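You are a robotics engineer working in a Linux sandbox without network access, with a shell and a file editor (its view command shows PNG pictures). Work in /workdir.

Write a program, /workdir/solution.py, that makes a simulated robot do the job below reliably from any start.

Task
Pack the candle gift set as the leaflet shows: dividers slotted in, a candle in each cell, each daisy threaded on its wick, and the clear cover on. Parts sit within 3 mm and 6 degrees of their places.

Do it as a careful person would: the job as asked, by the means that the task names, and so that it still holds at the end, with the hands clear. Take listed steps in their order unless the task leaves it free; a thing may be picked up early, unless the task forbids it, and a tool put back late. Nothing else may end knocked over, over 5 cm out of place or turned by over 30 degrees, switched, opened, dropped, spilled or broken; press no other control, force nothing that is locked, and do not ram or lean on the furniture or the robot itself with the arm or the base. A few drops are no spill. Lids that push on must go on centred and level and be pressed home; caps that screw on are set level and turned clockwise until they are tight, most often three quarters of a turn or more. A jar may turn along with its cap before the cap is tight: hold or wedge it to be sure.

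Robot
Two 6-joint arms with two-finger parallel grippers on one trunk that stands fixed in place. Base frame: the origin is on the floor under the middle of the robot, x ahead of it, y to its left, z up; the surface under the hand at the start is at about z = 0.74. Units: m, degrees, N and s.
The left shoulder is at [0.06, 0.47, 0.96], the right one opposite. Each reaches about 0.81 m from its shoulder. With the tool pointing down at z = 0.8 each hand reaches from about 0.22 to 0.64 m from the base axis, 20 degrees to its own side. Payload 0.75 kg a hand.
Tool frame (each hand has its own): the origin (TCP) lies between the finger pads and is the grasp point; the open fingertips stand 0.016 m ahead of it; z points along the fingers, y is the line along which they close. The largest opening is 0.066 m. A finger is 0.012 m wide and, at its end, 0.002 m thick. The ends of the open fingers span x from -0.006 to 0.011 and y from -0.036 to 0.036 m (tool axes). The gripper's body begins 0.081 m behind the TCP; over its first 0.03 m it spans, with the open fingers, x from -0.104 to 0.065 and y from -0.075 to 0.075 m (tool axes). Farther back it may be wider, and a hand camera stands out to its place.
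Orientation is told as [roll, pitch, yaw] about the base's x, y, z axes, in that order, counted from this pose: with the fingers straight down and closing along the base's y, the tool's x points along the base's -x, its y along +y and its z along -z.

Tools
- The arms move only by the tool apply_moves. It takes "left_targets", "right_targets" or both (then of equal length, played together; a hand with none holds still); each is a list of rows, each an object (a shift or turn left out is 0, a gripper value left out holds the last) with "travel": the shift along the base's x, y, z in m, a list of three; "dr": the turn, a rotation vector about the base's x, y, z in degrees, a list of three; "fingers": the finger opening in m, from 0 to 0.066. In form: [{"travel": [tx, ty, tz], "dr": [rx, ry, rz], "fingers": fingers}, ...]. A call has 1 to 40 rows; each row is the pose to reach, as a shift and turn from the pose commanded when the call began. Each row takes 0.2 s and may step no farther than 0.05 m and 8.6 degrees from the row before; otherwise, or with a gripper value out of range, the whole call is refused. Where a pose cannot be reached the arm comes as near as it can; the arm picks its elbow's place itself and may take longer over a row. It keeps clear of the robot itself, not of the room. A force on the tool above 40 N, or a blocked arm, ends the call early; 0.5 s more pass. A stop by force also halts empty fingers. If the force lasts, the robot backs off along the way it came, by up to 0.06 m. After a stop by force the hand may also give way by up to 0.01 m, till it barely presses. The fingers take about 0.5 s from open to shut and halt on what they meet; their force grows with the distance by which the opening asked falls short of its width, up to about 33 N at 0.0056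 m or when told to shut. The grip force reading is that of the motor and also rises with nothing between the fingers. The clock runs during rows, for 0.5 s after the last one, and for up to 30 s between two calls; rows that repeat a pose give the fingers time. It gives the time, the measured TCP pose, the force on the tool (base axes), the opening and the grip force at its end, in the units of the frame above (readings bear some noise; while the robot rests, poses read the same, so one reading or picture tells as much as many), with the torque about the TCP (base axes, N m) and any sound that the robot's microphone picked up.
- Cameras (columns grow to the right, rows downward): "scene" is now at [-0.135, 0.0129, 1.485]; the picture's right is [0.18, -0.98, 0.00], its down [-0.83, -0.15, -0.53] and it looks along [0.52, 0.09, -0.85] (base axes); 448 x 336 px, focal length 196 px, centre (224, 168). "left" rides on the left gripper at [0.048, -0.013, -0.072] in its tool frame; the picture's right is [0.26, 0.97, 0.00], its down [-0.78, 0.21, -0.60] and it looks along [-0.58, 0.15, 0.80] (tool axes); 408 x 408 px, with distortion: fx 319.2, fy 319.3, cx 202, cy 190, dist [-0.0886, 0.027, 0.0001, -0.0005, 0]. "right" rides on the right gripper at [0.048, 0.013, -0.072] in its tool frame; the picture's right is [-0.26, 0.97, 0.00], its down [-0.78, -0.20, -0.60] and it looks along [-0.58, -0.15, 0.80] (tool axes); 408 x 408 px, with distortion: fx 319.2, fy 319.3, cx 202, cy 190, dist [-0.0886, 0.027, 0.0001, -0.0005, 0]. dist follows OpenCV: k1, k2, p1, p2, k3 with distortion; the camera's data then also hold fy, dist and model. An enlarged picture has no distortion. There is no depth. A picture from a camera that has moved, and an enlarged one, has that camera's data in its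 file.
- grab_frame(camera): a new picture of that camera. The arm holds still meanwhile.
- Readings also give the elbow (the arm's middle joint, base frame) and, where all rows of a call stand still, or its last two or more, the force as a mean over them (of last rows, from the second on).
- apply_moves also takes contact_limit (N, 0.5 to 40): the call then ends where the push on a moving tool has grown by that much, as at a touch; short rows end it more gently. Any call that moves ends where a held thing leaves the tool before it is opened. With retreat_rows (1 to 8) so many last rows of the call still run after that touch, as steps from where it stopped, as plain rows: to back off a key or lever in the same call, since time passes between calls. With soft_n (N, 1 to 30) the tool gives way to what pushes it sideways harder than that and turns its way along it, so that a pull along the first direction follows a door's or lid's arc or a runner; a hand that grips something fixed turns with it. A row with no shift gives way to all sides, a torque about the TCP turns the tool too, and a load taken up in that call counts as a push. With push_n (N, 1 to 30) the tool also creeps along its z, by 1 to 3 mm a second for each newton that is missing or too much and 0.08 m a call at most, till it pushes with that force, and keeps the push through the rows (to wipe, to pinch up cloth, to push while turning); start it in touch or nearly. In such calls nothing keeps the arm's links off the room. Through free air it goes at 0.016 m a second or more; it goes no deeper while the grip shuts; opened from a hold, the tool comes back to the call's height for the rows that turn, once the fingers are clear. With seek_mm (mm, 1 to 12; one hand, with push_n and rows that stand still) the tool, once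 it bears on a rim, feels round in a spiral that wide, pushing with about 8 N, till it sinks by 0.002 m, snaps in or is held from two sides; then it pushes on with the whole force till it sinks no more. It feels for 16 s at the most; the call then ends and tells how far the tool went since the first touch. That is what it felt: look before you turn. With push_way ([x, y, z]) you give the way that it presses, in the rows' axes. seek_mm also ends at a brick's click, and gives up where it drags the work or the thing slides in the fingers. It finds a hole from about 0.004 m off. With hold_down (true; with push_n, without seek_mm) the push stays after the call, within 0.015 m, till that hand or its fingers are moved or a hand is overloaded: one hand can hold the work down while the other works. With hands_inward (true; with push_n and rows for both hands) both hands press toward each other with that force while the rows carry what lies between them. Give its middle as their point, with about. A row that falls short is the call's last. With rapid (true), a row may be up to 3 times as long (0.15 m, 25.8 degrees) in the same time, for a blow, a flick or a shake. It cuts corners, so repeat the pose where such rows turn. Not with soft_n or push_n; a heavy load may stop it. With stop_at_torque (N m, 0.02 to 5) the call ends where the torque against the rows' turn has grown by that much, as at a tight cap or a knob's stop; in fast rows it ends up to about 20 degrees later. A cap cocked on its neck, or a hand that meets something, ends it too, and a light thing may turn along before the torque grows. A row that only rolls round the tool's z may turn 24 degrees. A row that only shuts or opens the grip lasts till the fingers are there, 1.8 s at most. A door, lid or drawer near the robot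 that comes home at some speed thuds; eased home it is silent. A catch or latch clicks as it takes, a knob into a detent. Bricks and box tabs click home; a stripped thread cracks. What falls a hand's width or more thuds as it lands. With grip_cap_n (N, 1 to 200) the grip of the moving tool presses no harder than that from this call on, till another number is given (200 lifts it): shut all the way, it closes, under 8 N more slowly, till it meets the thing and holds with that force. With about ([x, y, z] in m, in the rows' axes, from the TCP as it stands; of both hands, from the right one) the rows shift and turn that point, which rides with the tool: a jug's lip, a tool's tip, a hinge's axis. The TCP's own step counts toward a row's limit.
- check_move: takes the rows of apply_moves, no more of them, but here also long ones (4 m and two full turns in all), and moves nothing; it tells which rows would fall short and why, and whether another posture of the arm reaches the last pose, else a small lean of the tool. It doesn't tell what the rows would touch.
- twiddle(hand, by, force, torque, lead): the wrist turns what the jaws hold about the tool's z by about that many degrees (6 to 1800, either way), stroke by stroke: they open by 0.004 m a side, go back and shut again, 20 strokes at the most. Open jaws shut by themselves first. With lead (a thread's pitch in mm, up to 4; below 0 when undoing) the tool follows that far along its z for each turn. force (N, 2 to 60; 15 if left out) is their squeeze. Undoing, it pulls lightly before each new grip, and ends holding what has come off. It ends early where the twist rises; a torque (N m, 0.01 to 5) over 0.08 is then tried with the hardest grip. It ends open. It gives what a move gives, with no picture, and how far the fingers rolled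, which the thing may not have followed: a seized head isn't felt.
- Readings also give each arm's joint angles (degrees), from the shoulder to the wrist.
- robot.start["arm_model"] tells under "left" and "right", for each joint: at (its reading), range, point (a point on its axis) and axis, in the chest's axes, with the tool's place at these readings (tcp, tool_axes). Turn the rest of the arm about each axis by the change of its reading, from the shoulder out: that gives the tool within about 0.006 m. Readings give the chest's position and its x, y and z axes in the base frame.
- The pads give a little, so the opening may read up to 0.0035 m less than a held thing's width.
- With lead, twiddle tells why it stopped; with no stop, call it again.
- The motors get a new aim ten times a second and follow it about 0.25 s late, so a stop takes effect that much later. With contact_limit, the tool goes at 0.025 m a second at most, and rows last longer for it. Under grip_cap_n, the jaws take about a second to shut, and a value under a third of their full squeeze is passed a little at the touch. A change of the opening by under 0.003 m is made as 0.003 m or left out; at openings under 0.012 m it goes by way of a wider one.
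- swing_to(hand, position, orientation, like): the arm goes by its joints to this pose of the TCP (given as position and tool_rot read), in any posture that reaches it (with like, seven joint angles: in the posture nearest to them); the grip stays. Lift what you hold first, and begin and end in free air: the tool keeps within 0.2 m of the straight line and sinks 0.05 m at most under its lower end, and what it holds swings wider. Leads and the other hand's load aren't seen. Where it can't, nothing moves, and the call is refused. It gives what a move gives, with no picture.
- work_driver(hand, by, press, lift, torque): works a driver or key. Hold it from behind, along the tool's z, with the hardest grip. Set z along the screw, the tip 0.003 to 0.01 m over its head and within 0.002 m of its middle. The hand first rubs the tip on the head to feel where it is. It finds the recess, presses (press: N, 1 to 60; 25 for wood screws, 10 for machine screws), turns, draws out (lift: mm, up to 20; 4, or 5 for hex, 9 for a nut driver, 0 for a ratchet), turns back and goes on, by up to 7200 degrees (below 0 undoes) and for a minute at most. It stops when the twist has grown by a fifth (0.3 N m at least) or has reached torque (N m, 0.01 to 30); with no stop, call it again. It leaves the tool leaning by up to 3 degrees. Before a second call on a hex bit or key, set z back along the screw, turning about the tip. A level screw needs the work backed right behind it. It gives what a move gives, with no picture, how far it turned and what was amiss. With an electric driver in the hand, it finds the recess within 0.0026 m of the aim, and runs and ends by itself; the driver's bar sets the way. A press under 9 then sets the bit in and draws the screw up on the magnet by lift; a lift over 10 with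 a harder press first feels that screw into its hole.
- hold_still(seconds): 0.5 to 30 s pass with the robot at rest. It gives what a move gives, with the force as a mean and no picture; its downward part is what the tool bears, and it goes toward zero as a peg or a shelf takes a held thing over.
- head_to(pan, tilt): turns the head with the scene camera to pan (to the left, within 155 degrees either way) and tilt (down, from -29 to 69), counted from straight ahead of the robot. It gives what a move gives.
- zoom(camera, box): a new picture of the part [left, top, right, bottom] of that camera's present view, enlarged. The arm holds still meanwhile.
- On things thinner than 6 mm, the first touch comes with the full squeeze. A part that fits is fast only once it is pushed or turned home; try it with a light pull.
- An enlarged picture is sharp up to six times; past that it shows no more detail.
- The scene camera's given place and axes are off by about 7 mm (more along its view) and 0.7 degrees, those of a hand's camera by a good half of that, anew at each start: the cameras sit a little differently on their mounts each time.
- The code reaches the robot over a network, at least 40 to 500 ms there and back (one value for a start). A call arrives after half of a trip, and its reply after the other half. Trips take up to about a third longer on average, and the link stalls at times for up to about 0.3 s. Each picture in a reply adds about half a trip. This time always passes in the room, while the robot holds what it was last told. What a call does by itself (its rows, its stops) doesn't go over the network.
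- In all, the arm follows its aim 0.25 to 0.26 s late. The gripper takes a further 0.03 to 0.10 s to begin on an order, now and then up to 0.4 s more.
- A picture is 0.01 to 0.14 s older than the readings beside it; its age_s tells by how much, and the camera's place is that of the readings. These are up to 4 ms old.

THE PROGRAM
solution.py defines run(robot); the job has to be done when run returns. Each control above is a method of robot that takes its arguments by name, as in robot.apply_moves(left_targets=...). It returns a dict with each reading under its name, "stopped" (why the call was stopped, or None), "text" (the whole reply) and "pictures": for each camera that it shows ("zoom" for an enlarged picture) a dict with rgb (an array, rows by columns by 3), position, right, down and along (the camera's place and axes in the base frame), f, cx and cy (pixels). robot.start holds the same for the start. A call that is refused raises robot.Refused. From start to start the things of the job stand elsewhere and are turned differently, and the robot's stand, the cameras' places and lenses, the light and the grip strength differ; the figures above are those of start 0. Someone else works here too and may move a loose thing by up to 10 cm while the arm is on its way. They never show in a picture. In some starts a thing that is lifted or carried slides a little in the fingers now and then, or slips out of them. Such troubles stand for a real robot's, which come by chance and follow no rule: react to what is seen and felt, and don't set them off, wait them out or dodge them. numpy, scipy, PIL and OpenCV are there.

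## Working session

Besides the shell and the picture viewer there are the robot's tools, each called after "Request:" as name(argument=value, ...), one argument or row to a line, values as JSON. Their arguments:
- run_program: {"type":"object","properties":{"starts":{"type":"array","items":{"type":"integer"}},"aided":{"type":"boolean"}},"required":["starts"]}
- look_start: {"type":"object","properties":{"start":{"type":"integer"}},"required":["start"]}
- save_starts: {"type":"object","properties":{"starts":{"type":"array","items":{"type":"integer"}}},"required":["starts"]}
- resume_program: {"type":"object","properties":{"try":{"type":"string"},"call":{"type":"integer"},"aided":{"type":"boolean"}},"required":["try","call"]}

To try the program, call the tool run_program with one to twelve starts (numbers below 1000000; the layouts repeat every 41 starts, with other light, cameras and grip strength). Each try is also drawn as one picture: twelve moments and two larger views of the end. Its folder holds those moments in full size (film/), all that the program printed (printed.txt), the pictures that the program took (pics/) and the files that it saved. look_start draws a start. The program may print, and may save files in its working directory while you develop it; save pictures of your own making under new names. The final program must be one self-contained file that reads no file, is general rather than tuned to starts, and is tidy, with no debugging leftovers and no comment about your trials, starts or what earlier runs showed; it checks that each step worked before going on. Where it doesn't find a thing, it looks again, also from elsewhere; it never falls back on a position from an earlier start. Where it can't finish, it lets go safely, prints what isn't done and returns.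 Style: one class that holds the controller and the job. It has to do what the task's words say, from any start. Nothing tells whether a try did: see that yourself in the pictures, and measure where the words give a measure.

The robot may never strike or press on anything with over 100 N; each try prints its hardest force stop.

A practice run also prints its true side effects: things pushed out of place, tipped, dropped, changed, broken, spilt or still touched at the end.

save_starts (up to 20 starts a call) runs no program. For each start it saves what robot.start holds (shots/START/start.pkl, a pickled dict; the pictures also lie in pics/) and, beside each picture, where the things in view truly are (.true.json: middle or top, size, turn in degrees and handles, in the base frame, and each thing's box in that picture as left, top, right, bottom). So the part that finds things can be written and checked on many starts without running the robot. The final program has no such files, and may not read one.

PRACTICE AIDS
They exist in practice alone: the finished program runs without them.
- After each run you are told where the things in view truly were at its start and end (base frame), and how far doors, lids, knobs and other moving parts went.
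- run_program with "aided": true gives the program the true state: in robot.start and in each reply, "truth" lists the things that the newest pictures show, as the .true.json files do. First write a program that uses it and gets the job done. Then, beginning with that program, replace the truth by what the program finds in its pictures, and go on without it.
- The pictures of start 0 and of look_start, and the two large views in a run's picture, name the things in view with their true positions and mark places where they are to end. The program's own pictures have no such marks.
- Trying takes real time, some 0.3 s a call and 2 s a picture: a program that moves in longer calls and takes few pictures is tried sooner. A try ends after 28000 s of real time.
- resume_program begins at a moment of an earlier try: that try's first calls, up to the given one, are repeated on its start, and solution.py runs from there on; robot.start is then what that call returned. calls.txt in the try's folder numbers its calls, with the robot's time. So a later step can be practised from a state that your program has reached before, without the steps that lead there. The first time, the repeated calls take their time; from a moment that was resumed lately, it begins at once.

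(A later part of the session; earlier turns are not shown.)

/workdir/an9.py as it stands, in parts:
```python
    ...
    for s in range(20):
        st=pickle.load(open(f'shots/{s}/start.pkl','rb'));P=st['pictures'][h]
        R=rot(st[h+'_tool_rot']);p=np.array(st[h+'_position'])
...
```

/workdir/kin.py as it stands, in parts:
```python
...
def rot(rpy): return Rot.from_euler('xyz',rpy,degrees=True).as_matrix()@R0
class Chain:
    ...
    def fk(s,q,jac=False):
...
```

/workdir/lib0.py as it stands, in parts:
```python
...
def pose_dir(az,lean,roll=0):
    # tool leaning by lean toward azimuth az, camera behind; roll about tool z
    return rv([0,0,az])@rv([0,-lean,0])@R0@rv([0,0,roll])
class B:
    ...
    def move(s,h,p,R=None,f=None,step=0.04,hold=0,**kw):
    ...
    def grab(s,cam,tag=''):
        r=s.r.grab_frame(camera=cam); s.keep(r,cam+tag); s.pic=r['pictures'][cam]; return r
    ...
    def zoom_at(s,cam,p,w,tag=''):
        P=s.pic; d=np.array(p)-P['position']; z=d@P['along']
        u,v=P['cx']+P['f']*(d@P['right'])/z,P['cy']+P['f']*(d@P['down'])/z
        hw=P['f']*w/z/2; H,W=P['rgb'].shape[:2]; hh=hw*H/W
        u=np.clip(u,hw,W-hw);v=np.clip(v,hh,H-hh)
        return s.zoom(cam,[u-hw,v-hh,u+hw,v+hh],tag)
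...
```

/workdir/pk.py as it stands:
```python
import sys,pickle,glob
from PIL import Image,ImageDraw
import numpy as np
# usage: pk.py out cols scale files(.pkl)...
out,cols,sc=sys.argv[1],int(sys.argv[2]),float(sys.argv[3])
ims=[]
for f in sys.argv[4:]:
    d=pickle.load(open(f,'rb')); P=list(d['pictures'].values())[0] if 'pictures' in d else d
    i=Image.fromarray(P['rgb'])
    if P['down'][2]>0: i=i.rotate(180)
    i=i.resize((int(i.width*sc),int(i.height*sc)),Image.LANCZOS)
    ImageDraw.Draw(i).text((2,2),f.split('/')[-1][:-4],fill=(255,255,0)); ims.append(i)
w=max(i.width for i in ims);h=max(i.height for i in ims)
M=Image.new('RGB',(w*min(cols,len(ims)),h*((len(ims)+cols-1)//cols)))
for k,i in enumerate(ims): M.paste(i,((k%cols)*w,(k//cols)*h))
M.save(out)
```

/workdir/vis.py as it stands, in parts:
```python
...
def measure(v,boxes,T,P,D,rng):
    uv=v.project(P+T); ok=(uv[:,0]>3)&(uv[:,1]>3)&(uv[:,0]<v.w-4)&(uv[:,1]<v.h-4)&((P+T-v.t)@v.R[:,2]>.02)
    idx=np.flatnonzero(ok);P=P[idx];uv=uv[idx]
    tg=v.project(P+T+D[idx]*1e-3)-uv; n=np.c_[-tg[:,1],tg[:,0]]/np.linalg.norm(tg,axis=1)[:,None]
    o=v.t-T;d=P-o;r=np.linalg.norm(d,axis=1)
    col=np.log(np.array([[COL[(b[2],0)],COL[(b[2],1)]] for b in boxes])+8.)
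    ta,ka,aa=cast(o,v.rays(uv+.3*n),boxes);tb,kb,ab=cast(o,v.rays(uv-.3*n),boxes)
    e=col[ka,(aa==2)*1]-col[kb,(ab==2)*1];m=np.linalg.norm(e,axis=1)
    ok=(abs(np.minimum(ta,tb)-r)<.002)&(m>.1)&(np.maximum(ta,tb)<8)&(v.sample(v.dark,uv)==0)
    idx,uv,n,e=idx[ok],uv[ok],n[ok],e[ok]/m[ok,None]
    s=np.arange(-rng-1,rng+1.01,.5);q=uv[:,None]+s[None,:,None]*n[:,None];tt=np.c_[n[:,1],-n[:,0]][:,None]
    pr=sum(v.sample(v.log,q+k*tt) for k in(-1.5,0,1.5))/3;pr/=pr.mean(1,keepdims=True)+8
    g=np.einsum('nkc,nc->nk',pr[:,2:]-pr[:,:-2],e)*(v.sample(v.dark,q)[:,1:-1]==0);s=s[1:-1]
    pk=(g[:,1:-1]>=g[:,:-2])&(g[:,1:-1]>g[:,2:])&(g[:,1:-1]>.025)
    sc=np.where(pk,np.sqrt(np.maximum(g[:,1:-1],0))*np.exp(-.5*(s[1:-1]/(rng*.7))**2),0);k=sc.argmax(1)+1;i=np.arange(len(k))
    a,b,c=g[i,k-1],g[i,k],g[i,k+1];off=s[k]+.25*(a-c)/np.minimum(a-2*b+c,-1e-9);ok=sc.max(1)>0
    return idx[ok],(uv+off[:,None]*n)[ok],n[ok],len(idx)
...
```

View /workdir/tmp/a.png

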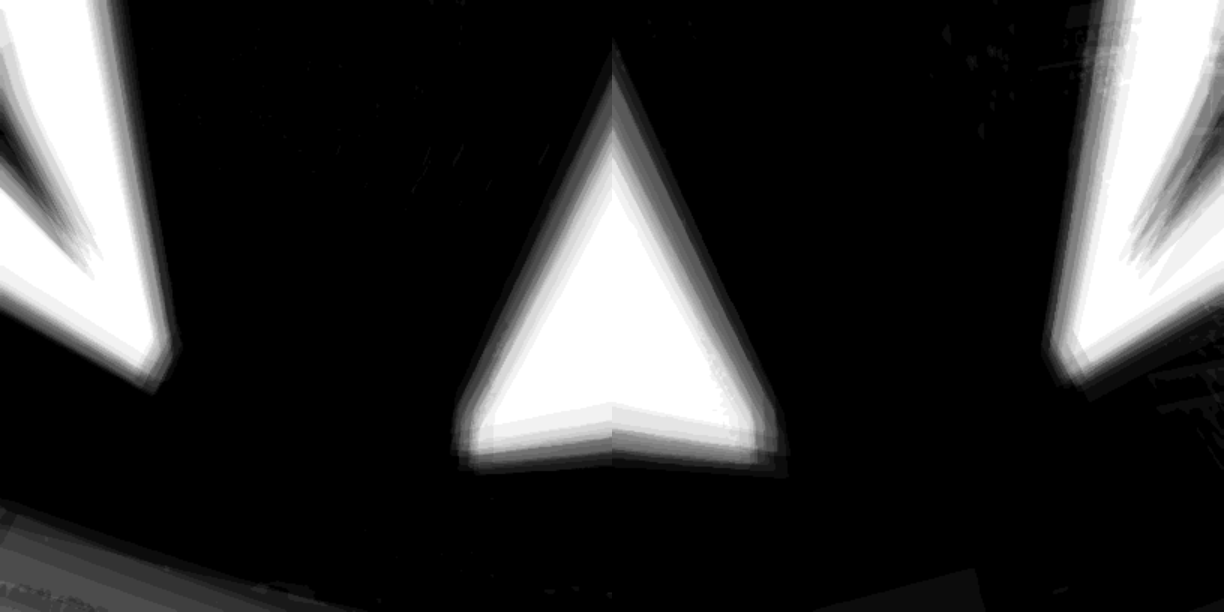

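View /workdir/tmp/b.png

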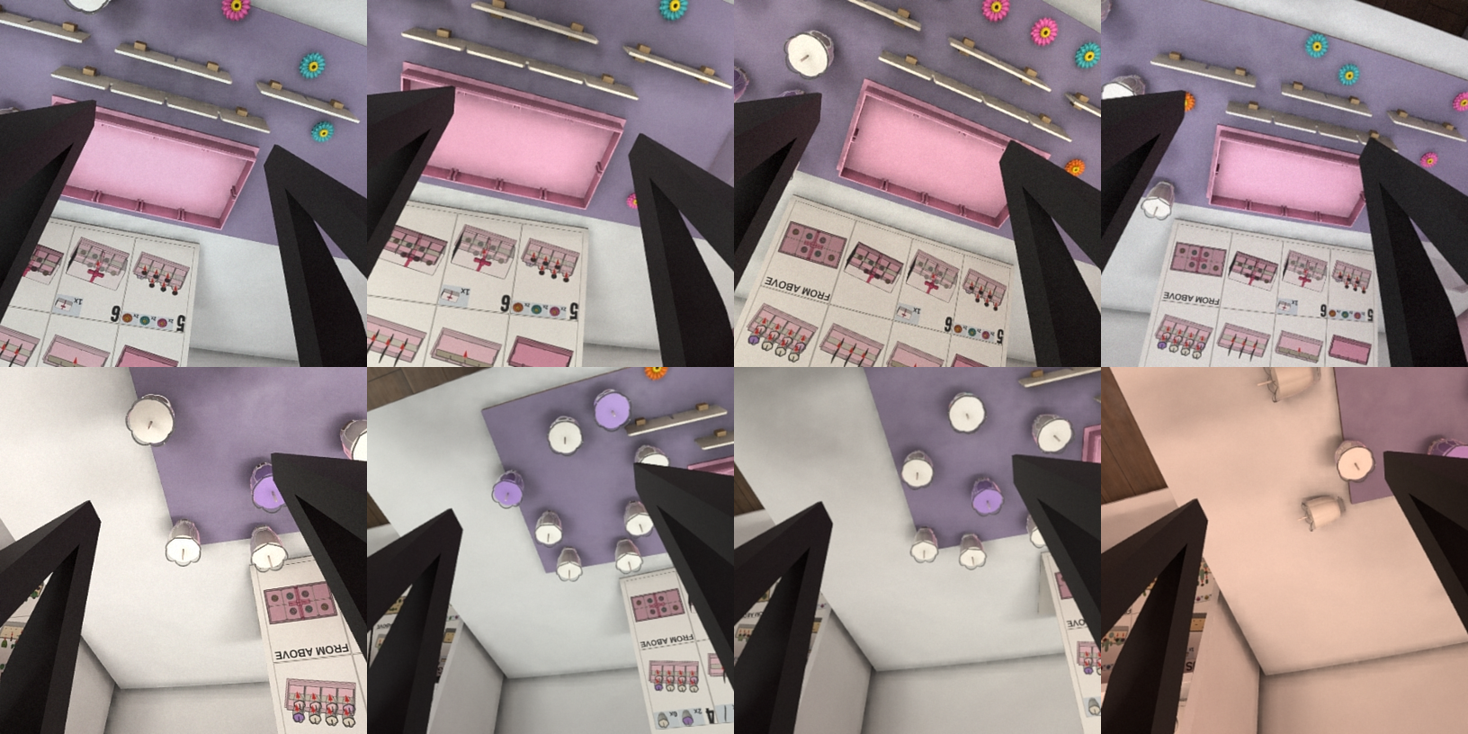

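```bash
cd /workdir && cat > an10.py <<'EOF'
import pickle,glob,numpy as np
from kin import *
np.set_printoptions(precision=2,suppress=True,linewidth=200)
for run in('008_start3','008_start10'):
  st=pickle.load(open(f'runs/{run}/start.pk','rb'))
  for h in ('left','right'):
    C=Chain(st['arm_model'][h],np.array(st['chest position']))
    M=[];E=[]
    for f in sorted(glob.glob(f'runs/{run}/*_{h}.pkl')):
        d=pickle.load(open(f,'rb'));P=d['pictures'][h];l=d['last']
        R=rot(l[h+'_tool_rot']);p=np.array(l[h+'_position'])
        M.append(R.T@(np.array(P['position'])-p)*1e3)
        a,B=C.fk(np.array(l[h+'_joint angles'])[[0,1,3,4,5,6]]);E.append(np.r_[(a-p)*1e3,Rot.from_matrix(B@R.T).as_rotvec(degrees=True)])
    M=np.array(M);E=np.array(E);print(run,h,M.mean(0),M.std(0),'fk',E.mean(0),E.std(0))
print(P['position'],P['right'],l[h+'_position'],l[h+'_tool_rot']); print(l['text']); print(d.keys(),d['text'],{k:v for k,v in P.items() if k!='rgb'})
EOF
python3 an10.py
```

```text
008_start3 left [ 48.23 -12.64 -72.15] [0.19 0.19 0.11] fk [ 0.22 -0.01 -0.02  0.   -0.01  0.02] [0.21 0.26 0.35 0.06 0.06 0.05]
008_start3 right [ 48.18  12.86 -72.19] [0.25 0.18 0.18] fk [ 0.26 -0.16  0.03  0.01  0.   -0.04] [0.25 0.23 0.32 0.04 0.05 0.04]
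008_start10 left [ 48.68 -12.82 -72.05] [0.22 0.36 0.21] fk [ 0.29  0.17  0.04  0.02 -0.01 -0.01] [0.26 0.28 0.41 0.06 0.06 0.05]
008_start10 right [ 48.74  12.84 -72.12] [0.08 0.19 0.14] fk [ 0.4  -0.04  0.33  0.01 -0.02 -0.01] [0.16 0.09 0.28 0.04 0.05 0.02]
[ 0.28 -0.11  0.94] [-0.29  0.95  0.05] [0.3466, -0.0848, 0.8831] [-0.7, -14.6, 31.6]
time_s: 95.3
left_position: [0.361, 0.3979, 1.0525]
left_tool_rot: [0.0, 1.1, -0.1]
left_wrist_force: [2.9, -0.6, 0.3]
left_mean force: [2.71, -0.7, 0.54]
left_moment: [-0.09, -0.02, 0.03]
left_opening: 0.066
left_grip_force: 0.0
left_joint angles: [13.3, -8.7, 0.0, 101.3, 0.3, 88.6, 13.1]
left_elbow: [0.0729, 0.4672, 1.266]
right_position: [0.3466, -0.0848, 0.8831]
right_tool_rot: [-0.7, -14.6, 31.6]
right_wrist_force: [3.8, 6.4, -0.8]
right_mean force: [3.75, 5.49, -1.75]
right_moment: [-0.09, 0.13, -0.03]
right_opening: 0.066
right_grip_force: 0.2
right_joint angles: [56.1, 22.3, 0.0, 95.2, -8.7, 49.9, 29.4]
right_elbow: [0.1538, -0.3299, 1.2148]
right joints allow a turn about the tool's z of: [140.0, -200.0]
chest position: [0.0002, 0.0001, 0.96]
chest axes: [[1.0, 0.0, 0.0], [0.0, 1.0, 0.0], [0.0, 0.0, 1.0]]
head pan, tilt: [10.3, 43.9]
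dict_keys(['stopped', 'text', 'taken', 'truth', 'pictures', 'last', 'cmd']) taken {'position': array([ 0.28, -0.11,  0.94]), 'right': array([-0.29,  0.95,  0.05]), 'down': array([0.62, 0.15, 0.77]), 'along': array([ 0.73,  0.26, -0.63]), 'f': 319.2, 'cx': 202.0, 'cy': 190.0, 'fy': 319.3, 'dist': array([-0.09,  0.03,  0.  , -0.  ,  0.  ]), 'model': 'radial', 'age_s': 0.04}
```

```bash
cd /workdir && cat > t15.py <<'EOF'
def run(robot):
    b=B(robot); b.quiet=True; st=robot.start
    pickle.dump(st,open('start.pk','wb'))
    for h,p,az in (('left',(0.5,0.66,0.93),-10),('right',(0.45,-0.47,0.88),0)):
        p=np.array(p);R=pose_dir(az,-12)
        b.move(h,b.cmd[h][0]+[0,0,.05])
        b.move(h,np.r_[p[:2],1.02],R)
        b.move(h,p,R)
        for o in (0.066,0.05,0.035,0.02,0.008):
            b.move(h,p,R,f=o,hold=3)
            b.grab(h,f'{o}')
            if o in(0.066,0.02):
                for sy in (1,-1):
                    q=np.array(b.last[h+'_position'])+rot(b.last[h+'_tool_rot'])@[0,sy*o/2,.012]
                    b.zoom_at(h,q,0.035,f'{o}_{sy}')
EOF
cat lib0.py kin.py t15.py > solution.py
```

```text
(no output)
```

Request:
run_program(
  starts=[0],
)

```text
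start 0: the program ran to its end; ended at 42 s after 34 calls; force stops 0; side effects: none; picture: runs/015_start0/film.png
truly, at the start (base frame, m): long divider middle [0.406, 0.08, 0.766], turned -90.0 degrees; short divider middle [0.365, 0.235, 0.766], turned -90.0 degrees; short divider middle [0.365, 0.08, 0.766], turned -90.0 degrees; short divider middle [0.365, -0.075, 0.766], turned -90.0 degrees; ivory tulip candle middle [0.314, -0.01, 0.783], turned 86.0 degrees; ivory tulip candle middle [0.572, -0.118, 0.783], turned 153.0 degrees; teal wax daisy middle [0.329, 0.226, 0.753], turned -74.0 degrees; ivory tulip candle middle [0.577, -0.304, 0.783], turned -73.0 degrees; pink wax daisy middle [0.297, 0.124, 0.753], turned -70.0 degrees; lilac tulip candle middle [0.517, -0.196, 0.783], turned 176.0 degrees; lilac tulip candle middle [0.364, -0.242, 0.783], turned -2.0 degrees; ivory tulip candle middle [0.424, -0.302, 0.783], turned 12.0 degrees; ivory tulip candle middle [0.485, -0.099, 0.783], turned 77.0 degrees; teal wax daisy middle [0.398, 0.279, 0.753], turned 143.0 degrees; ivory tulip candle middle [0.605, -0.203, 0.783], turned -89.0 degrees; orange wax daisy middle [0.304, -0.179, 0.753], turned 47.0 degrees
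truly, at the end (base frame, m): long divider middle [0.406, 0.08, 0.766], turned -90.0 degrees; short divider middle [0.365, 0.235, 0.766], turned -90.0 degrees; short divider middle [0.365, 0.08, 0.766], turned -90.0 degrees; short divider middle [0.365, -0.075, 0.766], turned -90.0 degrees; ivory tulip candle middle [0.314, -0.01, 0.783], turned 86.0 degrees; ivory tulip candle middle [0.572, -0.118, 0.783], turned 153.0 degrees; ivory tulip candle middle [0.577, -0.304, 0.783], turned -73.0 degrees; lilac tulip candle middle [0.517, -0.196, 0.783], turned 176.0 degrees; lilac tulip candle middle [0.364, -0.242, 0.783], turned -2.0 degrees; ivory tulip candle middle [0.424, -0.302, 0.783], turned 12.0 degrees; ivory tulip candle middle [0.485, -0.099, 0.783], turned 77.0 degrees; ivory tulip candle middle [0.605, -0.203, 0.783], turned -89.0 degrees; orange wax daisy middle [0.304, -0.179, 0.753], turned 47.0 degrees; clear cover middle [0.423, 0.476, 0.799], turned 26.0 degrees
```

```bash
cd /workdir && python3 pk.py tmp/a.png 6 0.65 runs/015_start0/0*.pkl
```

```text
(no output)
```

View /workdir/tmp/a.png

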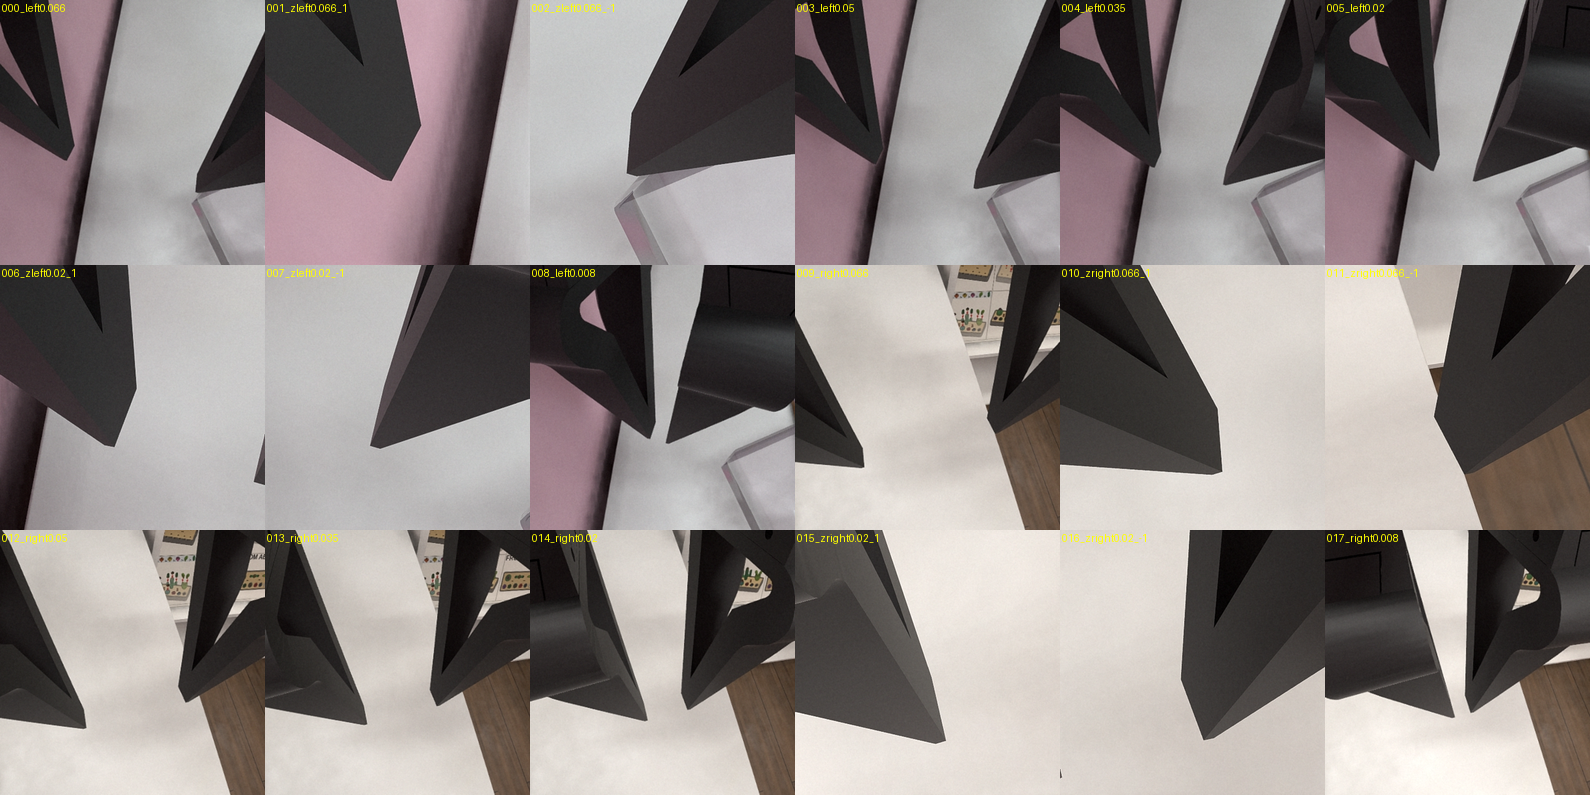

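```bash
mkdir -p /workdir/src && cd /workdir/src && cat > a_base.py <<'EOF'
"""Pack the candle gift set: dividers, candles, daisies and the clear cover.

Lengths are in metres, angles in degrees, and poses are 4 x 4 matrices. A "step" is a
shift and a rotation vector, six numbers in the axes of the pose that it is applied to.
"""
from functools import lru_cache
from itertools import product
from types import SimpleNamespace as Bag

import cv2
import numpy as np
from numpy.linalg import inv, norm
from scipy.spatial.transform import Rotation

BOARD, TABLE = 0.749, 0.740         # heights of the work board and of the table under it
UP = np.array([0.0, 0.0, 1.0])
DOWN = np.diag([-1.0, 1.0, -1.0])   # axes of a tool that points straight down
TIP = 0.016                         # the fingertips stand this far ahead of the TCP
WRIST = 0.2                         # the wrist lies this far behind the TCP
WIDE = 0.066


# ---------------------------------------------------------------------------- geometry

def turn(vector):
    return cv2.Rodrigues(np.radians(np.asarray(vector, float)))[0]


def pose(place=(0.0, 0.0, 0.0), axes=np.eye(3)):
    result = np.eye(4)
    result[:3, :3], result[:3, 3] = axes, place
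    return result


def level(x, y, z, yaw=0.0):
    return pose((x, y, z), turn((0, 0, yaw)))


def stepped(start, step):
    return start @ pose(step[:3], turn(step[3:]))


def step_between(start, end):
    relative = inv(start) @ end
    return np.r_[relative[:3, 3], Rotation.from_matrix(relative[:3, :3]).as_rotvec(degrees=True)]


def shifted(start, shift):
    return pose(start[:3, 3] + shift, start[:3, :3])


def carry(frame, points):
    return np.asarray(points, float) @ frame[:3, :3].T + frame[:3, 3]


def unit(vectors):
    return vectors / np.maximum(norm(vectors, axis=-1, keepdims=True), 1e-12)


def heading(vector):
    return np.degrees(np.arctan2(vector[1], vector[0]))


def tilt_of(frame):
    return np.degrees(np.arccos(np.clip(frame[2, 2], -1, 1)))


def circle(radius, height, angles):
    angles = np.radians(angles)
    return np.stack(np.broadcast_arrays(radius * np.cos(angles), radius * np.sin(angles), height), -1)


def gripper_gap(points, opening):
    """Rough distance from points, given in the tool frame, to the gripper."""
    x, y, back = points[..., 0], np.abs(points[..., 1]), TIP - points[..., 2]
    up = np.clip(back, 0, 0.06)
    finger = np.max([-back, opening / 2 - y, 0.95 * (y - opening / 2 - 0.0015 - 0.4 * up),
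                     0.9 * (x - 0.004 - 0.5 * up), 0.9 * (-x - 0.004 - 0.4 * up)], axis=0)
    body = np.max([0.092 - back, y - 0.078, x - 0.04, -x - 0.105], axis=0)
    camera = np.max([0.08 - back, y - 0.03, x - 0.07, -x], axis=0)
    return np.min([finger, body, camera], axis=0)


# ---------------------------------------------------------------------------- pictures

def camera_pose(picture):
    u, _, v = np.linalg.svd(np.array([picture["right"], picture["down"], picture["along"]], float).T)
    return pose(picture["position"], u @ v)


def make_view(picture, place):
    """A picture with its lens and the camera's pose; `free` marks the usable pixels."""
    rgb = np.asarray(picture["rgb"])
    return Bag(rgb=rgb, tone=np.log(cv2.GaussianBlur(rgb.astype(np.float32), (0, 0), 0.6) + 8), pose=place,
               focal=np.array([picture["f"], picture.get("fy", picture["f"])]),
               centre=np.array([picture["cx"], picture["cy"]]) - 0.5,
               lens=np.array(picture.get("dist", np.zeros(5)), float),
               free=np.ones(rgb.shape[:2], np.float32))


def project(view, points):
    local = (points - view.pose[:3, 3]) @ view.pose[:3, :3]
    xy = local[..., :2] / np.maximum(local[..., 2:], 1e-3)
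    if view.lens.any():
        k1, k2, p1, p2, k3 = view.lens
        x, y = xy[..., 0], xy[..., 1]
        r2 = np.minimum(x * x + y * y, 1.5)
        gain = 1 + r2 * (k1 + r2 * (k2 + r2 * k3))
        xy = np.stack([x * gain + 2 * p1 * x * y + p2 * (r2 + 2 * x * x),
                       y * gain + 2 * p2 * x * y + p1 * (r2 + 2 * y * y)], -1)
    return xy * view.focal + view.centre


def rays(view, pixels):
    flat = (np.asarray(pixels, float).reshape(-1, 1, 2) - view.centre) / view.focal
    xy = cv2.undistortPoints(flat, np.eye(3), view.lens).reshape(-1, 2)
    return unit(np.c_[xy, np.ones(len(xy))] @ view.pose[:3, :3].T).reshape(np.shape(pixels)[:-1] + (3,))


def sample(image, pixels):
    """Interpolated values of an image; zero outside it."""
    flat = np.asarray(pixels, np.float32).reshape(-1, 2)
    count = len(flat)
    flat = np.vstack([flat, np.zeros((1024 - count % 1024, 2), np.float32)]).reshape(-1, 1024, 2)
    values = cv2.remap(image, flat, None, cv2.INTER_LINEAR).reshape((-1,) + image.shape[2:])
    return values[:count].reshape(np.shape(pixels)[:-1] + image.shape[2:])


def pixel_size(view, point):
    return norm(point - view.pose[:3, 3]) / view.focal[0]


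def hide_fingers(view, tool, opening):
    height, width = view.free.shape
    grid = np.stack(np.meshgrid(np.arange(1.5, width, 4), np.arange(1.5, height, 4)), -1)
    eye, ways = carry(inv(tool), view.pose[:3, 3]), rays(view, grid) @ tool[:3, :3]
    depths = np.r_[np.arange(-0.058, TIP, 0.003), TIP]
    points = eye + ways[..., None, :] * ((depths - eye[2]) / ways[..., 2:])[..., None]
    free = (gripper_gap(points, opening).min(-1) > 0.0008).astype(np.float32)
    view.free = (cv2.resize(free, (width, height)) > 0.9).astype(np.float32)


# ---------------------------------------------------------------------------- fitting
# A model is a function of a view and a pose. It gives the thing's edges that show in the
# view: points and tangents in the thing's own frame, and the change of colour across each.

def edge_normals(view, place, points, tangents):
    pixels = project(view, carry(place, points))
    along = project(view, carry(place, points + 1e-4 * tangents)) - pixels
    return pixels, unit(along[:, ::-1] * [-1, 1])


def usable_edges(view, model, place):
    points, tangents, change = model(view, place)
    pixels, normals = edge_normals(view, place, points, tangents)
    keep = (sample(view.free, pixels + 2 * normals) > 0.99) & (sample(view.free, pixels - 2 * normals) > 0.99)
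    return points[keep], pixels[keep], normals[keep], unit(change[keep])


def edge_offsets(view, pixels, normals, change, reach):
    """How far along each normal the picture shows that change of colour; NaN where it doesn't."""
    gap = max(1, int(reach / 5))
    along = 0.5 * np.arange(-int(2 * reach) - gap - 1, int(2 * reach) + gap + 2)
    line = pixels[:, None] + along[:, None] * normals[:, None]
    side = 1.5 * (normals[:, ::-1] * [1, -1])[:, None]
    colour = sum(np.exp(sample(view.tone, line + k * side)) for k in (-1, 0, 1))
    profile = np.einsum("nkc,nc->nk", colour / colour.mean(1, keepdims=True), change)
    free = sample(view.free, line + side) * sample(view.free, line - side) > 0.99
    slope = np.where(free[:, 2 * gap:] & free[:, :-2 * gap], profile[:, 2 * gap:] - profile[:, :-2 * gap], np.nan)
    before, here, after = slope[:, :-2], slope[:, 1:-1], slope[:, 2:]
    along = along[gap + 1:-gap - 1]
    peak = (here >= before) & (here > after) & (here > 0.025)
    merit = np.sqrt(np.where(peak, here, 0)) * np.exp(-(along / reach) ** 2)
    best = np.arange(len(merit)), merit.argmax(1)
    vertex = 0.25 * (before - after)[best] / np.minimum((before - 2 * here + after)[best], -1e-9)
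    return np.where(merit[best] > 0, along[best[1]] + vertex, np.nan)


def fit(views, model, start, spread, reaches, prior=None, grain=0.00012):
    """Draw a model onto the edges in the views, searching `reaches` (m) to either side in turn.

    The pose may leave `prior` (or `start`) by steps spread @ u with u of about unit size.
    The result tells the pose, how sharply it is known, and what share of the edges agreed.
    """
    spread = np.diag(spread) if np.ndim(spread) == 1 else spread
    prior = start if prior is None else prior
    u = np.linalg.lstsq(spread, step_between(prior, start), rcond=None)[0]
    probes = np.diag([1e-5] * 3 + [0.01] * 3)
    place = stepped(prior, spread @ u)
    for reach in reaches:
        found, expected = [], 0
        for view in views:
            points, pixels, normals, change = usable_edges(view, model, place)
            if len(points):
                size = pixel_size(view, carry(place, points.mean(0)))
                width = max(reach / size, 2.0)
                offsets = edge_offsets(view, pixels, normals, change, width)
                seen = np.isfinite(offsets)
                found.append((view, points[seen], (pixels + offsets[:, None] * normals)[seen], normals[seen],
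                              max(width / 6, grain / size, 0.3)))
                expected += len(points)
        if sum(len(entry[1]) for entry in found) < 6:
            return Bag(pose=place, sharpness=np.zeros((6, 6)), share=0.0, count=0)

        def misses(trial):
            return np.concatenate([((project(v, carry(trial, p)) - at) * n).sum(1) / noise
                                   for v, p, at, n, noise in found])

        for _ in range(4):
            miss = misses(place)
            slopes = np.stack([(misses(stepped(place, p)) - miss) / p.sum() for p in probes], 1)
            weighted = slopes.T / (1 + miss ** 2)
            sharpness = weighted @ slopes
            u -= np.linalg.solve(spread.T @ sharpness @ spread + np.eye(len(u)), spread.T @ weighted @ miss + u)
            place = stepped(prior, spread @ u)
    count = int((np.abs(misses(place)) < 2).sum())
    return Bag(pose=place, sharpness=sharpness, share=count / expected, count=count)


def hunt(view, model, start, spread, blurs):
    """Search widely for a model's pose: draw many poses, keep the best, draw again among them."""
    spread = np.diag(spread) if np.ndim(spread) == 1 else spread
    chance = np.random.default_rng(0)
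    slopes = [cv2.Sobel(view.tone, cv2.CV_32F, 1 - k, k, scale=0.125) * view.free[..., None] for k in (0, 1)]
    size = pixel_size(view, start[:3, 3])
    draws, place = 1.3 * chance.standard_normal((2500, spread.shape[1])), start
    for blur in blurs:
        points, _, normals, change = usable_edges(view, model, place)
        if len(points) < 6:
            break
        some = chance.permutation(len(points))[:250]
        steps = draws @ spread.T
        turns = Rotation.from_rotvec(steps[:, 3:], degrees=True).as_matrix()
        pixels = project(view, carry(start, points[some] @ turns.transpose(0, 2, 1) + steps[:, None, :3]))
        width = max(blur / size, 0.7)
        slope = sum(np.einsum("mnc,nc->mn", sample(cv2.GaussianBlur(slopes[k], (0, 0), width), pixels),
                              change[some] * normals[some, k, None]) for k in (0, 1))
        merit = np.tanh(6 * width * slope).sum(1) - 0.5 * (draws ** 2).sum(1)
        best = draws[np.argsort(-merit)[:40]]
        place = stepped(start, spread @ best[0])
        scatter = chance.standard_normal((1000, 40)) @ (best - best.mean(0)) / 40 ** 0.5
        draws = np.vstack([best, best[chance.integers(0, 20, 1000)] + 0.8 * scatter])
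    return place
EOF
cd /workdir && cat > fing.py <<'EOF'
import sys,glob,pickle; sys.path.insert(0,'src')
from a_base import *
from scipy.optimize import least_squares
from scipy.sparse import lil_matrix
np.set_printoptions(precision=2,suppress=True,linewidth=200)
def rot(rpy): return Rotation.from_euler('xyz',rpy,degrees=True).as_matrix()@DOWN
MN={'left':camera_pose(dict(position=[.0484,-.0128,-.0721],right=[.256,.9667,0],down=[-.776,.2055,-.5963],along=[-.5765,.1527,.8027])),
    'right':camera_pose(dict(position=[.0484,.0128,-.0721],right=[-.256,.9667,0],down=[-.776,-.2055,-.5963],along=[-.5765,-.1527,.8027]))}
G=[]  # groups (hand, [(view,opening)])
for h in('left','right'):
    L=[]
    for f in sorted(glob.glob(f'runs/015_start0/*{h}*.pkl')):
        d=pickle.load(open(f,'rb'));P=list(d['pictures'].values())[0];o=d['last'][h+'_opening']
        if o>0.03: L.append((make_view(P,MN[h]),o))
    G.append((h,L))
for s in range(1,20):
    st=pickle.load(open(f'shots/{s}/start.pkl','rb'))
    for h in('left','right'): G.append((h,[(make_view(st['pictures'][h],MN[h]),st[h+'_opening'])]))
def outline(g):
    return np.array([[g[0],g[1],-24],[g[2],g[3],16],[g[4],g[5],16],[g[4],g[6],16],[g[7],g[8],-14]])*1e-3
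def model(g,o):
    V=outline(g);P=[];D=[]
    for s in(1,-1):
        W=(V+[0,o/2,0])*[1,s,1]
        for a,b,n in((0,1,24),(1,2,7),(3,4,20)):
            t=np.linspace(.15,.85,n) if n==7 else np.linspace(.04,.96,n)
            P.append(W[a]+t[:,None]*(W[b]-W[a]));D.append(np.tile(unit(W[b]-W[a])*s,(n,1)))
    return np.vstack(P),np.vstack(D)
g=np.array([-18,0,-4,0,4,0,1.2,17,12.])
SG=float(sys.argv[1])
def mk(g,o): 
    P,D=model(g,o); return lambda v,T:(P,D,SG*np.ones((len(P),3)))
if __name__=='__main__':
  Ts=[np.eye(4) for _ in G]
  sp=np.array([.003]*3+[.4]*3)
  for k,(h,L) in enumerate(G):
    v,o=L[0]; Ts[k]=hunt(v,mk(g,o),np.eye(4),sp,(.003,.002,.001))
  for reach in (.004,.003,.002,.001,.0006,.0005):
    obs=[]
    for k,(h,L) in enumerate(G):
        for v,o in L:
            P,D=model(g,o);px,n=edge_normals(v,Ts[k],P,D);sz=pixel_size(v,np.zeros(3))
            off=edge_offsets(v,px,n,unit(SG*np.ones((len(P),3))),max(reach/sz,2));ok=np.isfinite(off)
            obs.append((k,v,o,ok,(px+off[:,None]*n)[ok],n[ok],max(reach/sz/6,.2,.00003/sz)))
    def res(x):
        r=[]
        for k,v,o,ok,m,n,s in obs:
            T=stepped(np.eye(4),x[9+6*k:15+6*k]*sp);e=((project(v,carry(T,model(x[:9],o)[0][ok]))-m)*n).sum(1)/s
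            r.append(e/(1+e*e/4)**.25)
        return np.r_[np.concatenate(r),x[9:]]
    x0=np.r_[g,np.concatenate([step_between(np.eye(4),T)/sp for T in Ts])]
    N=sum(o[3].sum() for o in obs);S=lil_matrix((N+6*len(G),len(x0)));i=0
    for k,v,o,ok,*_ in obs: S[i:i+ok.sum(),:9]=1;S[i:i+ok.sum(),9+6*k:15+6*k]=1;i+=ok.sum()
    for j in range(6*len(G)):S[N+j,9+j]=1
    from scipy.optimize._numdiff import approx_derivative
    x=x0.copy()
    for it in range(8):
        J=approx_derivative(res,x,method='2-point',sparsity=S).toarray();x=x-np.linalg.solve(J.T@J+1e-6*np.eye(len(x)),J.T@res(x))
    g=x[:9];Ts=[stepped(np.eye(4),x[9+6*k:15+6*k]*sp) for k in range(len(G))];r=res(x)
    print(reach,g,N,np.median(abs(r[:N])),np.mean(abs(r[:N])<1.5))
  print('sd',np.sqrt(np.diag(inv(J.T@J)))[:15])
  X=np.array([step_between(MN[h],inv(T)@MN[h]) for (h,L),T in zip(G,Ts)]);X[:,:3]*=1e3
  print(X.mean(0),X.std(0));print(X[:6])
  ims=[]
  for k,v,o,ok,m,n,s in obs[:5]+obs[-3:]:
    im=v.rgb.copy()
    for p in project(v,carry(Ts[k],model(g,o)[0])): cv2.circle(im,(int(p[0]*16),int(p[1]*16)),20,(0,255,0),-1,cv2.LINE_AA,4)
    ims.append(im[::-1,::-1,::-1])
  cv2.imwrite('tmp/a.png',np.vstack([np.hstack(ims[:4]),np.hstack(ims[4:])]))
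EOF
python3 - <<'EOF'
import sys; sys.argv=['x','1']
exec(open('/workdir/fing.py').read().split("if __name__")[0])
v,o=G[0][1][0];P,D=model(g,o);px,n=edge_normals(v,np.eye(4),P,D)
print(px[[0,12,23,27,40,51,63,74,78,90]],n[[12,27,40,63,78,90]])
EOF
```

```text
[[302.75 303.4 ]
 [297.17 236.11]
 [292.6  186.34]
 [297.17 172.84]
 [344.3  176.69]
 [ 49.47 261.66]
 [ 74.78 191.79]
 [ 93.56 141.78]
 [ 96.   126.33]
 [ 62.18 109.8 ]] [[ 1.   -0.09]
 [ 0.89  0.46]
 [-0.32  0.95]
 [-0.94 -0.35]
 [-1.   -0.08]
 [-0.12  0.99]]
```

```bash
cd /workdir && time python3 fing.py -1
```

```text
0.004 [-16.59   3.59  -2.14  -0.27   7.29  -0.46   2.65  13.04  22.07] 4517 0.12456980969355391 0.9568297542616782
0.003 [-16.74   3.64  -2.38  -0.34   7.28  -0.33   2.04  13.15  14.67] 4308 0.06806635754382215 0.9821262766945218
0.002 [-16.79   3.7   -2.59  -0.21   7.02  -0.17   2.52  13.11  15.44] 4538 0.07281740172719728 0.9911855442926399
0.001 [-16.92   3.79  -2.73  -0.11   6.94  -0.04   2.44  13.19  14.87] 4508 0.11202154356024299 0.9940106477373558
0.0006 [-16.99   3.83  -2.74  -0.09   6.97  -0.03   2.34  13.2   14.78] 4524 0.1704882102055102 0.9949160035366932
0.0005 [-17.03   3.85  -2.73  -0.1    6.97  -0.03   2.32  13.19  14.8 ] 4524 0.2017934605718154 0.9920424403183024
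sd [0.48 0.04 0.48 0.03 0.48 0.03 0.1  0.48 0.13 0.16 0.01 0.03 0.12 0.2  0.08]
[-0.24  0.89 -1.19  0.02 -0.08  0.13] [2.1  2.1  3.82 0.26 0.36 0.29]
[[-1.65 -0.29 -4.85  0.45  0.28 -0.06]
 [ 0.44  3.56 -3.24  0.25 -0.23  0.46]
 [ 1.21  2.22 -1.94 -0.32 -0.25 -0.33]
 [ 1.43  0.33 -2.68  0.27  0.22  0.32]
 [-0.79  0.14  0.98  0.14  0.42  0.02]
 [-0.19  1.73  1.69  0.08 -0.16 -0.25]]
real	0m16.245s
user	0m18.164s
sys	0m0.670s
```

View /workdir/tmp/a.png

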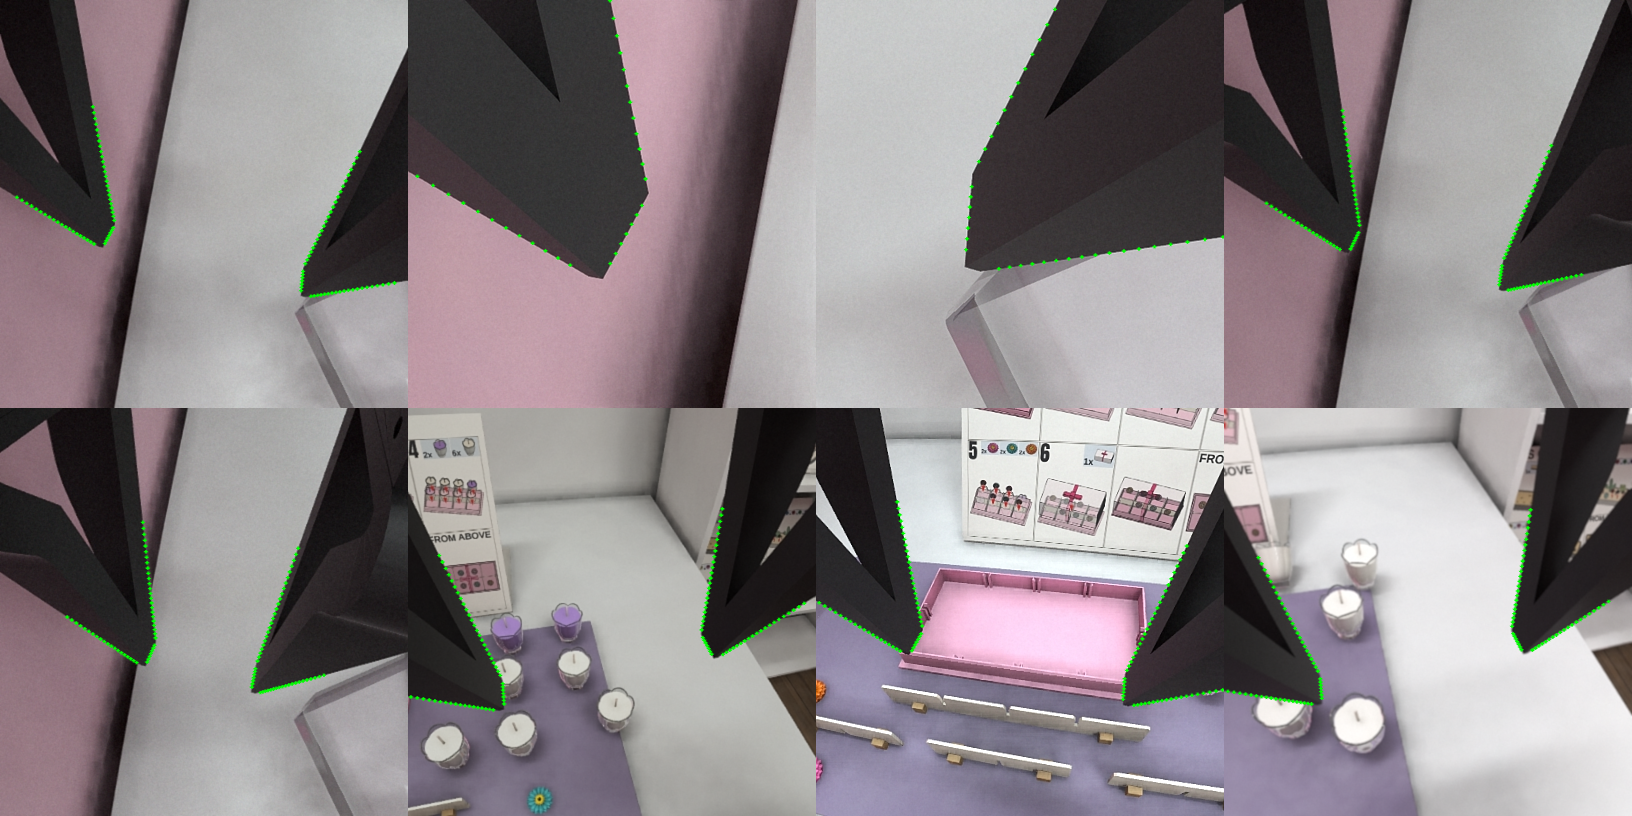

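```bash
cd /workdir && python3 -c "
import pickle,vis
V,g=pickle.load(open('tmp/V3.pk','rb'));print({k:round(v*1e3,2) for k,v in g.items()})
import json,glob
for s in range(20):
    seen={}
    for f in glob.glob(f'shots/{s}/pics/*.true.json'):
        for t in json.load(open(f))['things']:
            if 'candle' not in t['name'] and 'daisy' not in t['name'] and 'short' not in t['name']: seen[t['name']]=(t['centre'],t['yaw'],t['tilt'])+((t['size'],) if s==0 else ())
    print(s,seen)
"; cat an4.py | head -60
```

```text
{'Lo': 253.0, 'Wo': 129.0, 'tw': 2.5, 'H': 26.8, 'tf': 5.0, 'zf': 4.99, 'Lf': 265.0, 'Wf': 141.0, 'gap': 3.6, 'rw': 3.0, 'rd': 4.0, 'rh': 24.0, 'pitch': 62.0, 'bx0': -219.0, 'bx1': 99.0, 'by': 399.0, 'xl': -107.0, 'xs': -148.0, 'ys': 155.0, 'dt': 3.0, 'dh': 34.0, 'sw': 12.0, 'sd': 6.0, 'sh': 12.0, 'sl': 90.0, 'ss': 40.0, 'Ll': 246.0, 'Ls': 122.0}
0 {'long divider': ([0.406, 0.08, 0.766], -90.0, 0, [0.246, 0.003, 0.034])}
1 {'long divider': ([0.406, 0.18, 0.766], -90.0, 0)}
2 {'long divider': ([0.356, 0.23, 0.766], -90.0, 0)}
3 {'long divider': ([0.406, 0.13, 0.766], -90.0, 0)}
4 {'long divider': ([0.406, 0.18, 0.766], -90.0, 0), 'clear cover': ([0.517, 0.55, 0.799], -38.0, 0)}
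5 {'long divider': ([0.406, 0.28, 0.766], -90.0, 0)}
6 {'long divider': ([0.406, 0.18, 0.766], -90.0, 0)}
7 {'long divider': ([0.406, 0.13, 0.766], -90.0, 0)}
8 {'long divider': ([0.406, 0.18, 0.766], -90.0, 0)}
9 {'long divider': ([0.406, 0.18, 0.766], -90.0, 0)}
10 {'long divider': ([0.406, 0.08, 0.766], -90.0, 0)}
11 {'long divider': ([0.406, 0.08, 0.766], -90.0, 0)}
12 {'long divider': ([0.406, 0.18, 0.766], -90.0, 0)}
13 {'long divider': ([0.406, 0.18, 0.766], -90.0, 0)}
14 {'long divider': ([0.406, 0.18, 0.766], -90.0, 0)}
15 {'long divider': ([0.406, 0.18, 0.766], -90.0, 0)}
16 {'long divider': ([0.406, 0.08, 0.766], -90.0, 0)}
17 {'long divider': ([0.406, 0.08, 0.766], -90.0, 0)}
18 {'long divider': ([0.406, 0.18, 0.766], -90.0, 0)}
19 {'long divider': ([0.406, 0.08, 0.766], -90.0, 0)}
import pickle,glob,sys
from vis import *
import kin
from scipy.optimize import least_squares
np.set_printoptions(linewidth=200,suppress=True,precision=2)
V,g=pickle.load(open('tmp/V2.pk','rb'))
g.update(Lo=.253,Wo=.129,tw=.0025,H=.0268,tf=.005,zf=.00499,rd=.004,rh=.024,bx0=-.219,bx1=.099,by=.399,xl=-.107,xs=-.148,dt=.003,dh=.034,sw=.012,sd=.006,sh=.012,sl=.09,ss=.04,Ls=.122,Lf=.265,Wf=.141)
boxes=tray(g)
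for v in V: v.res=register(v,boxes,v.T,(4,3,2,2))
print(np.mean([np.mean(abs(v.res[3])<.6) for v in V]))
pickle.dump((V,g),open('tmp/V3.pk','wb'))
```

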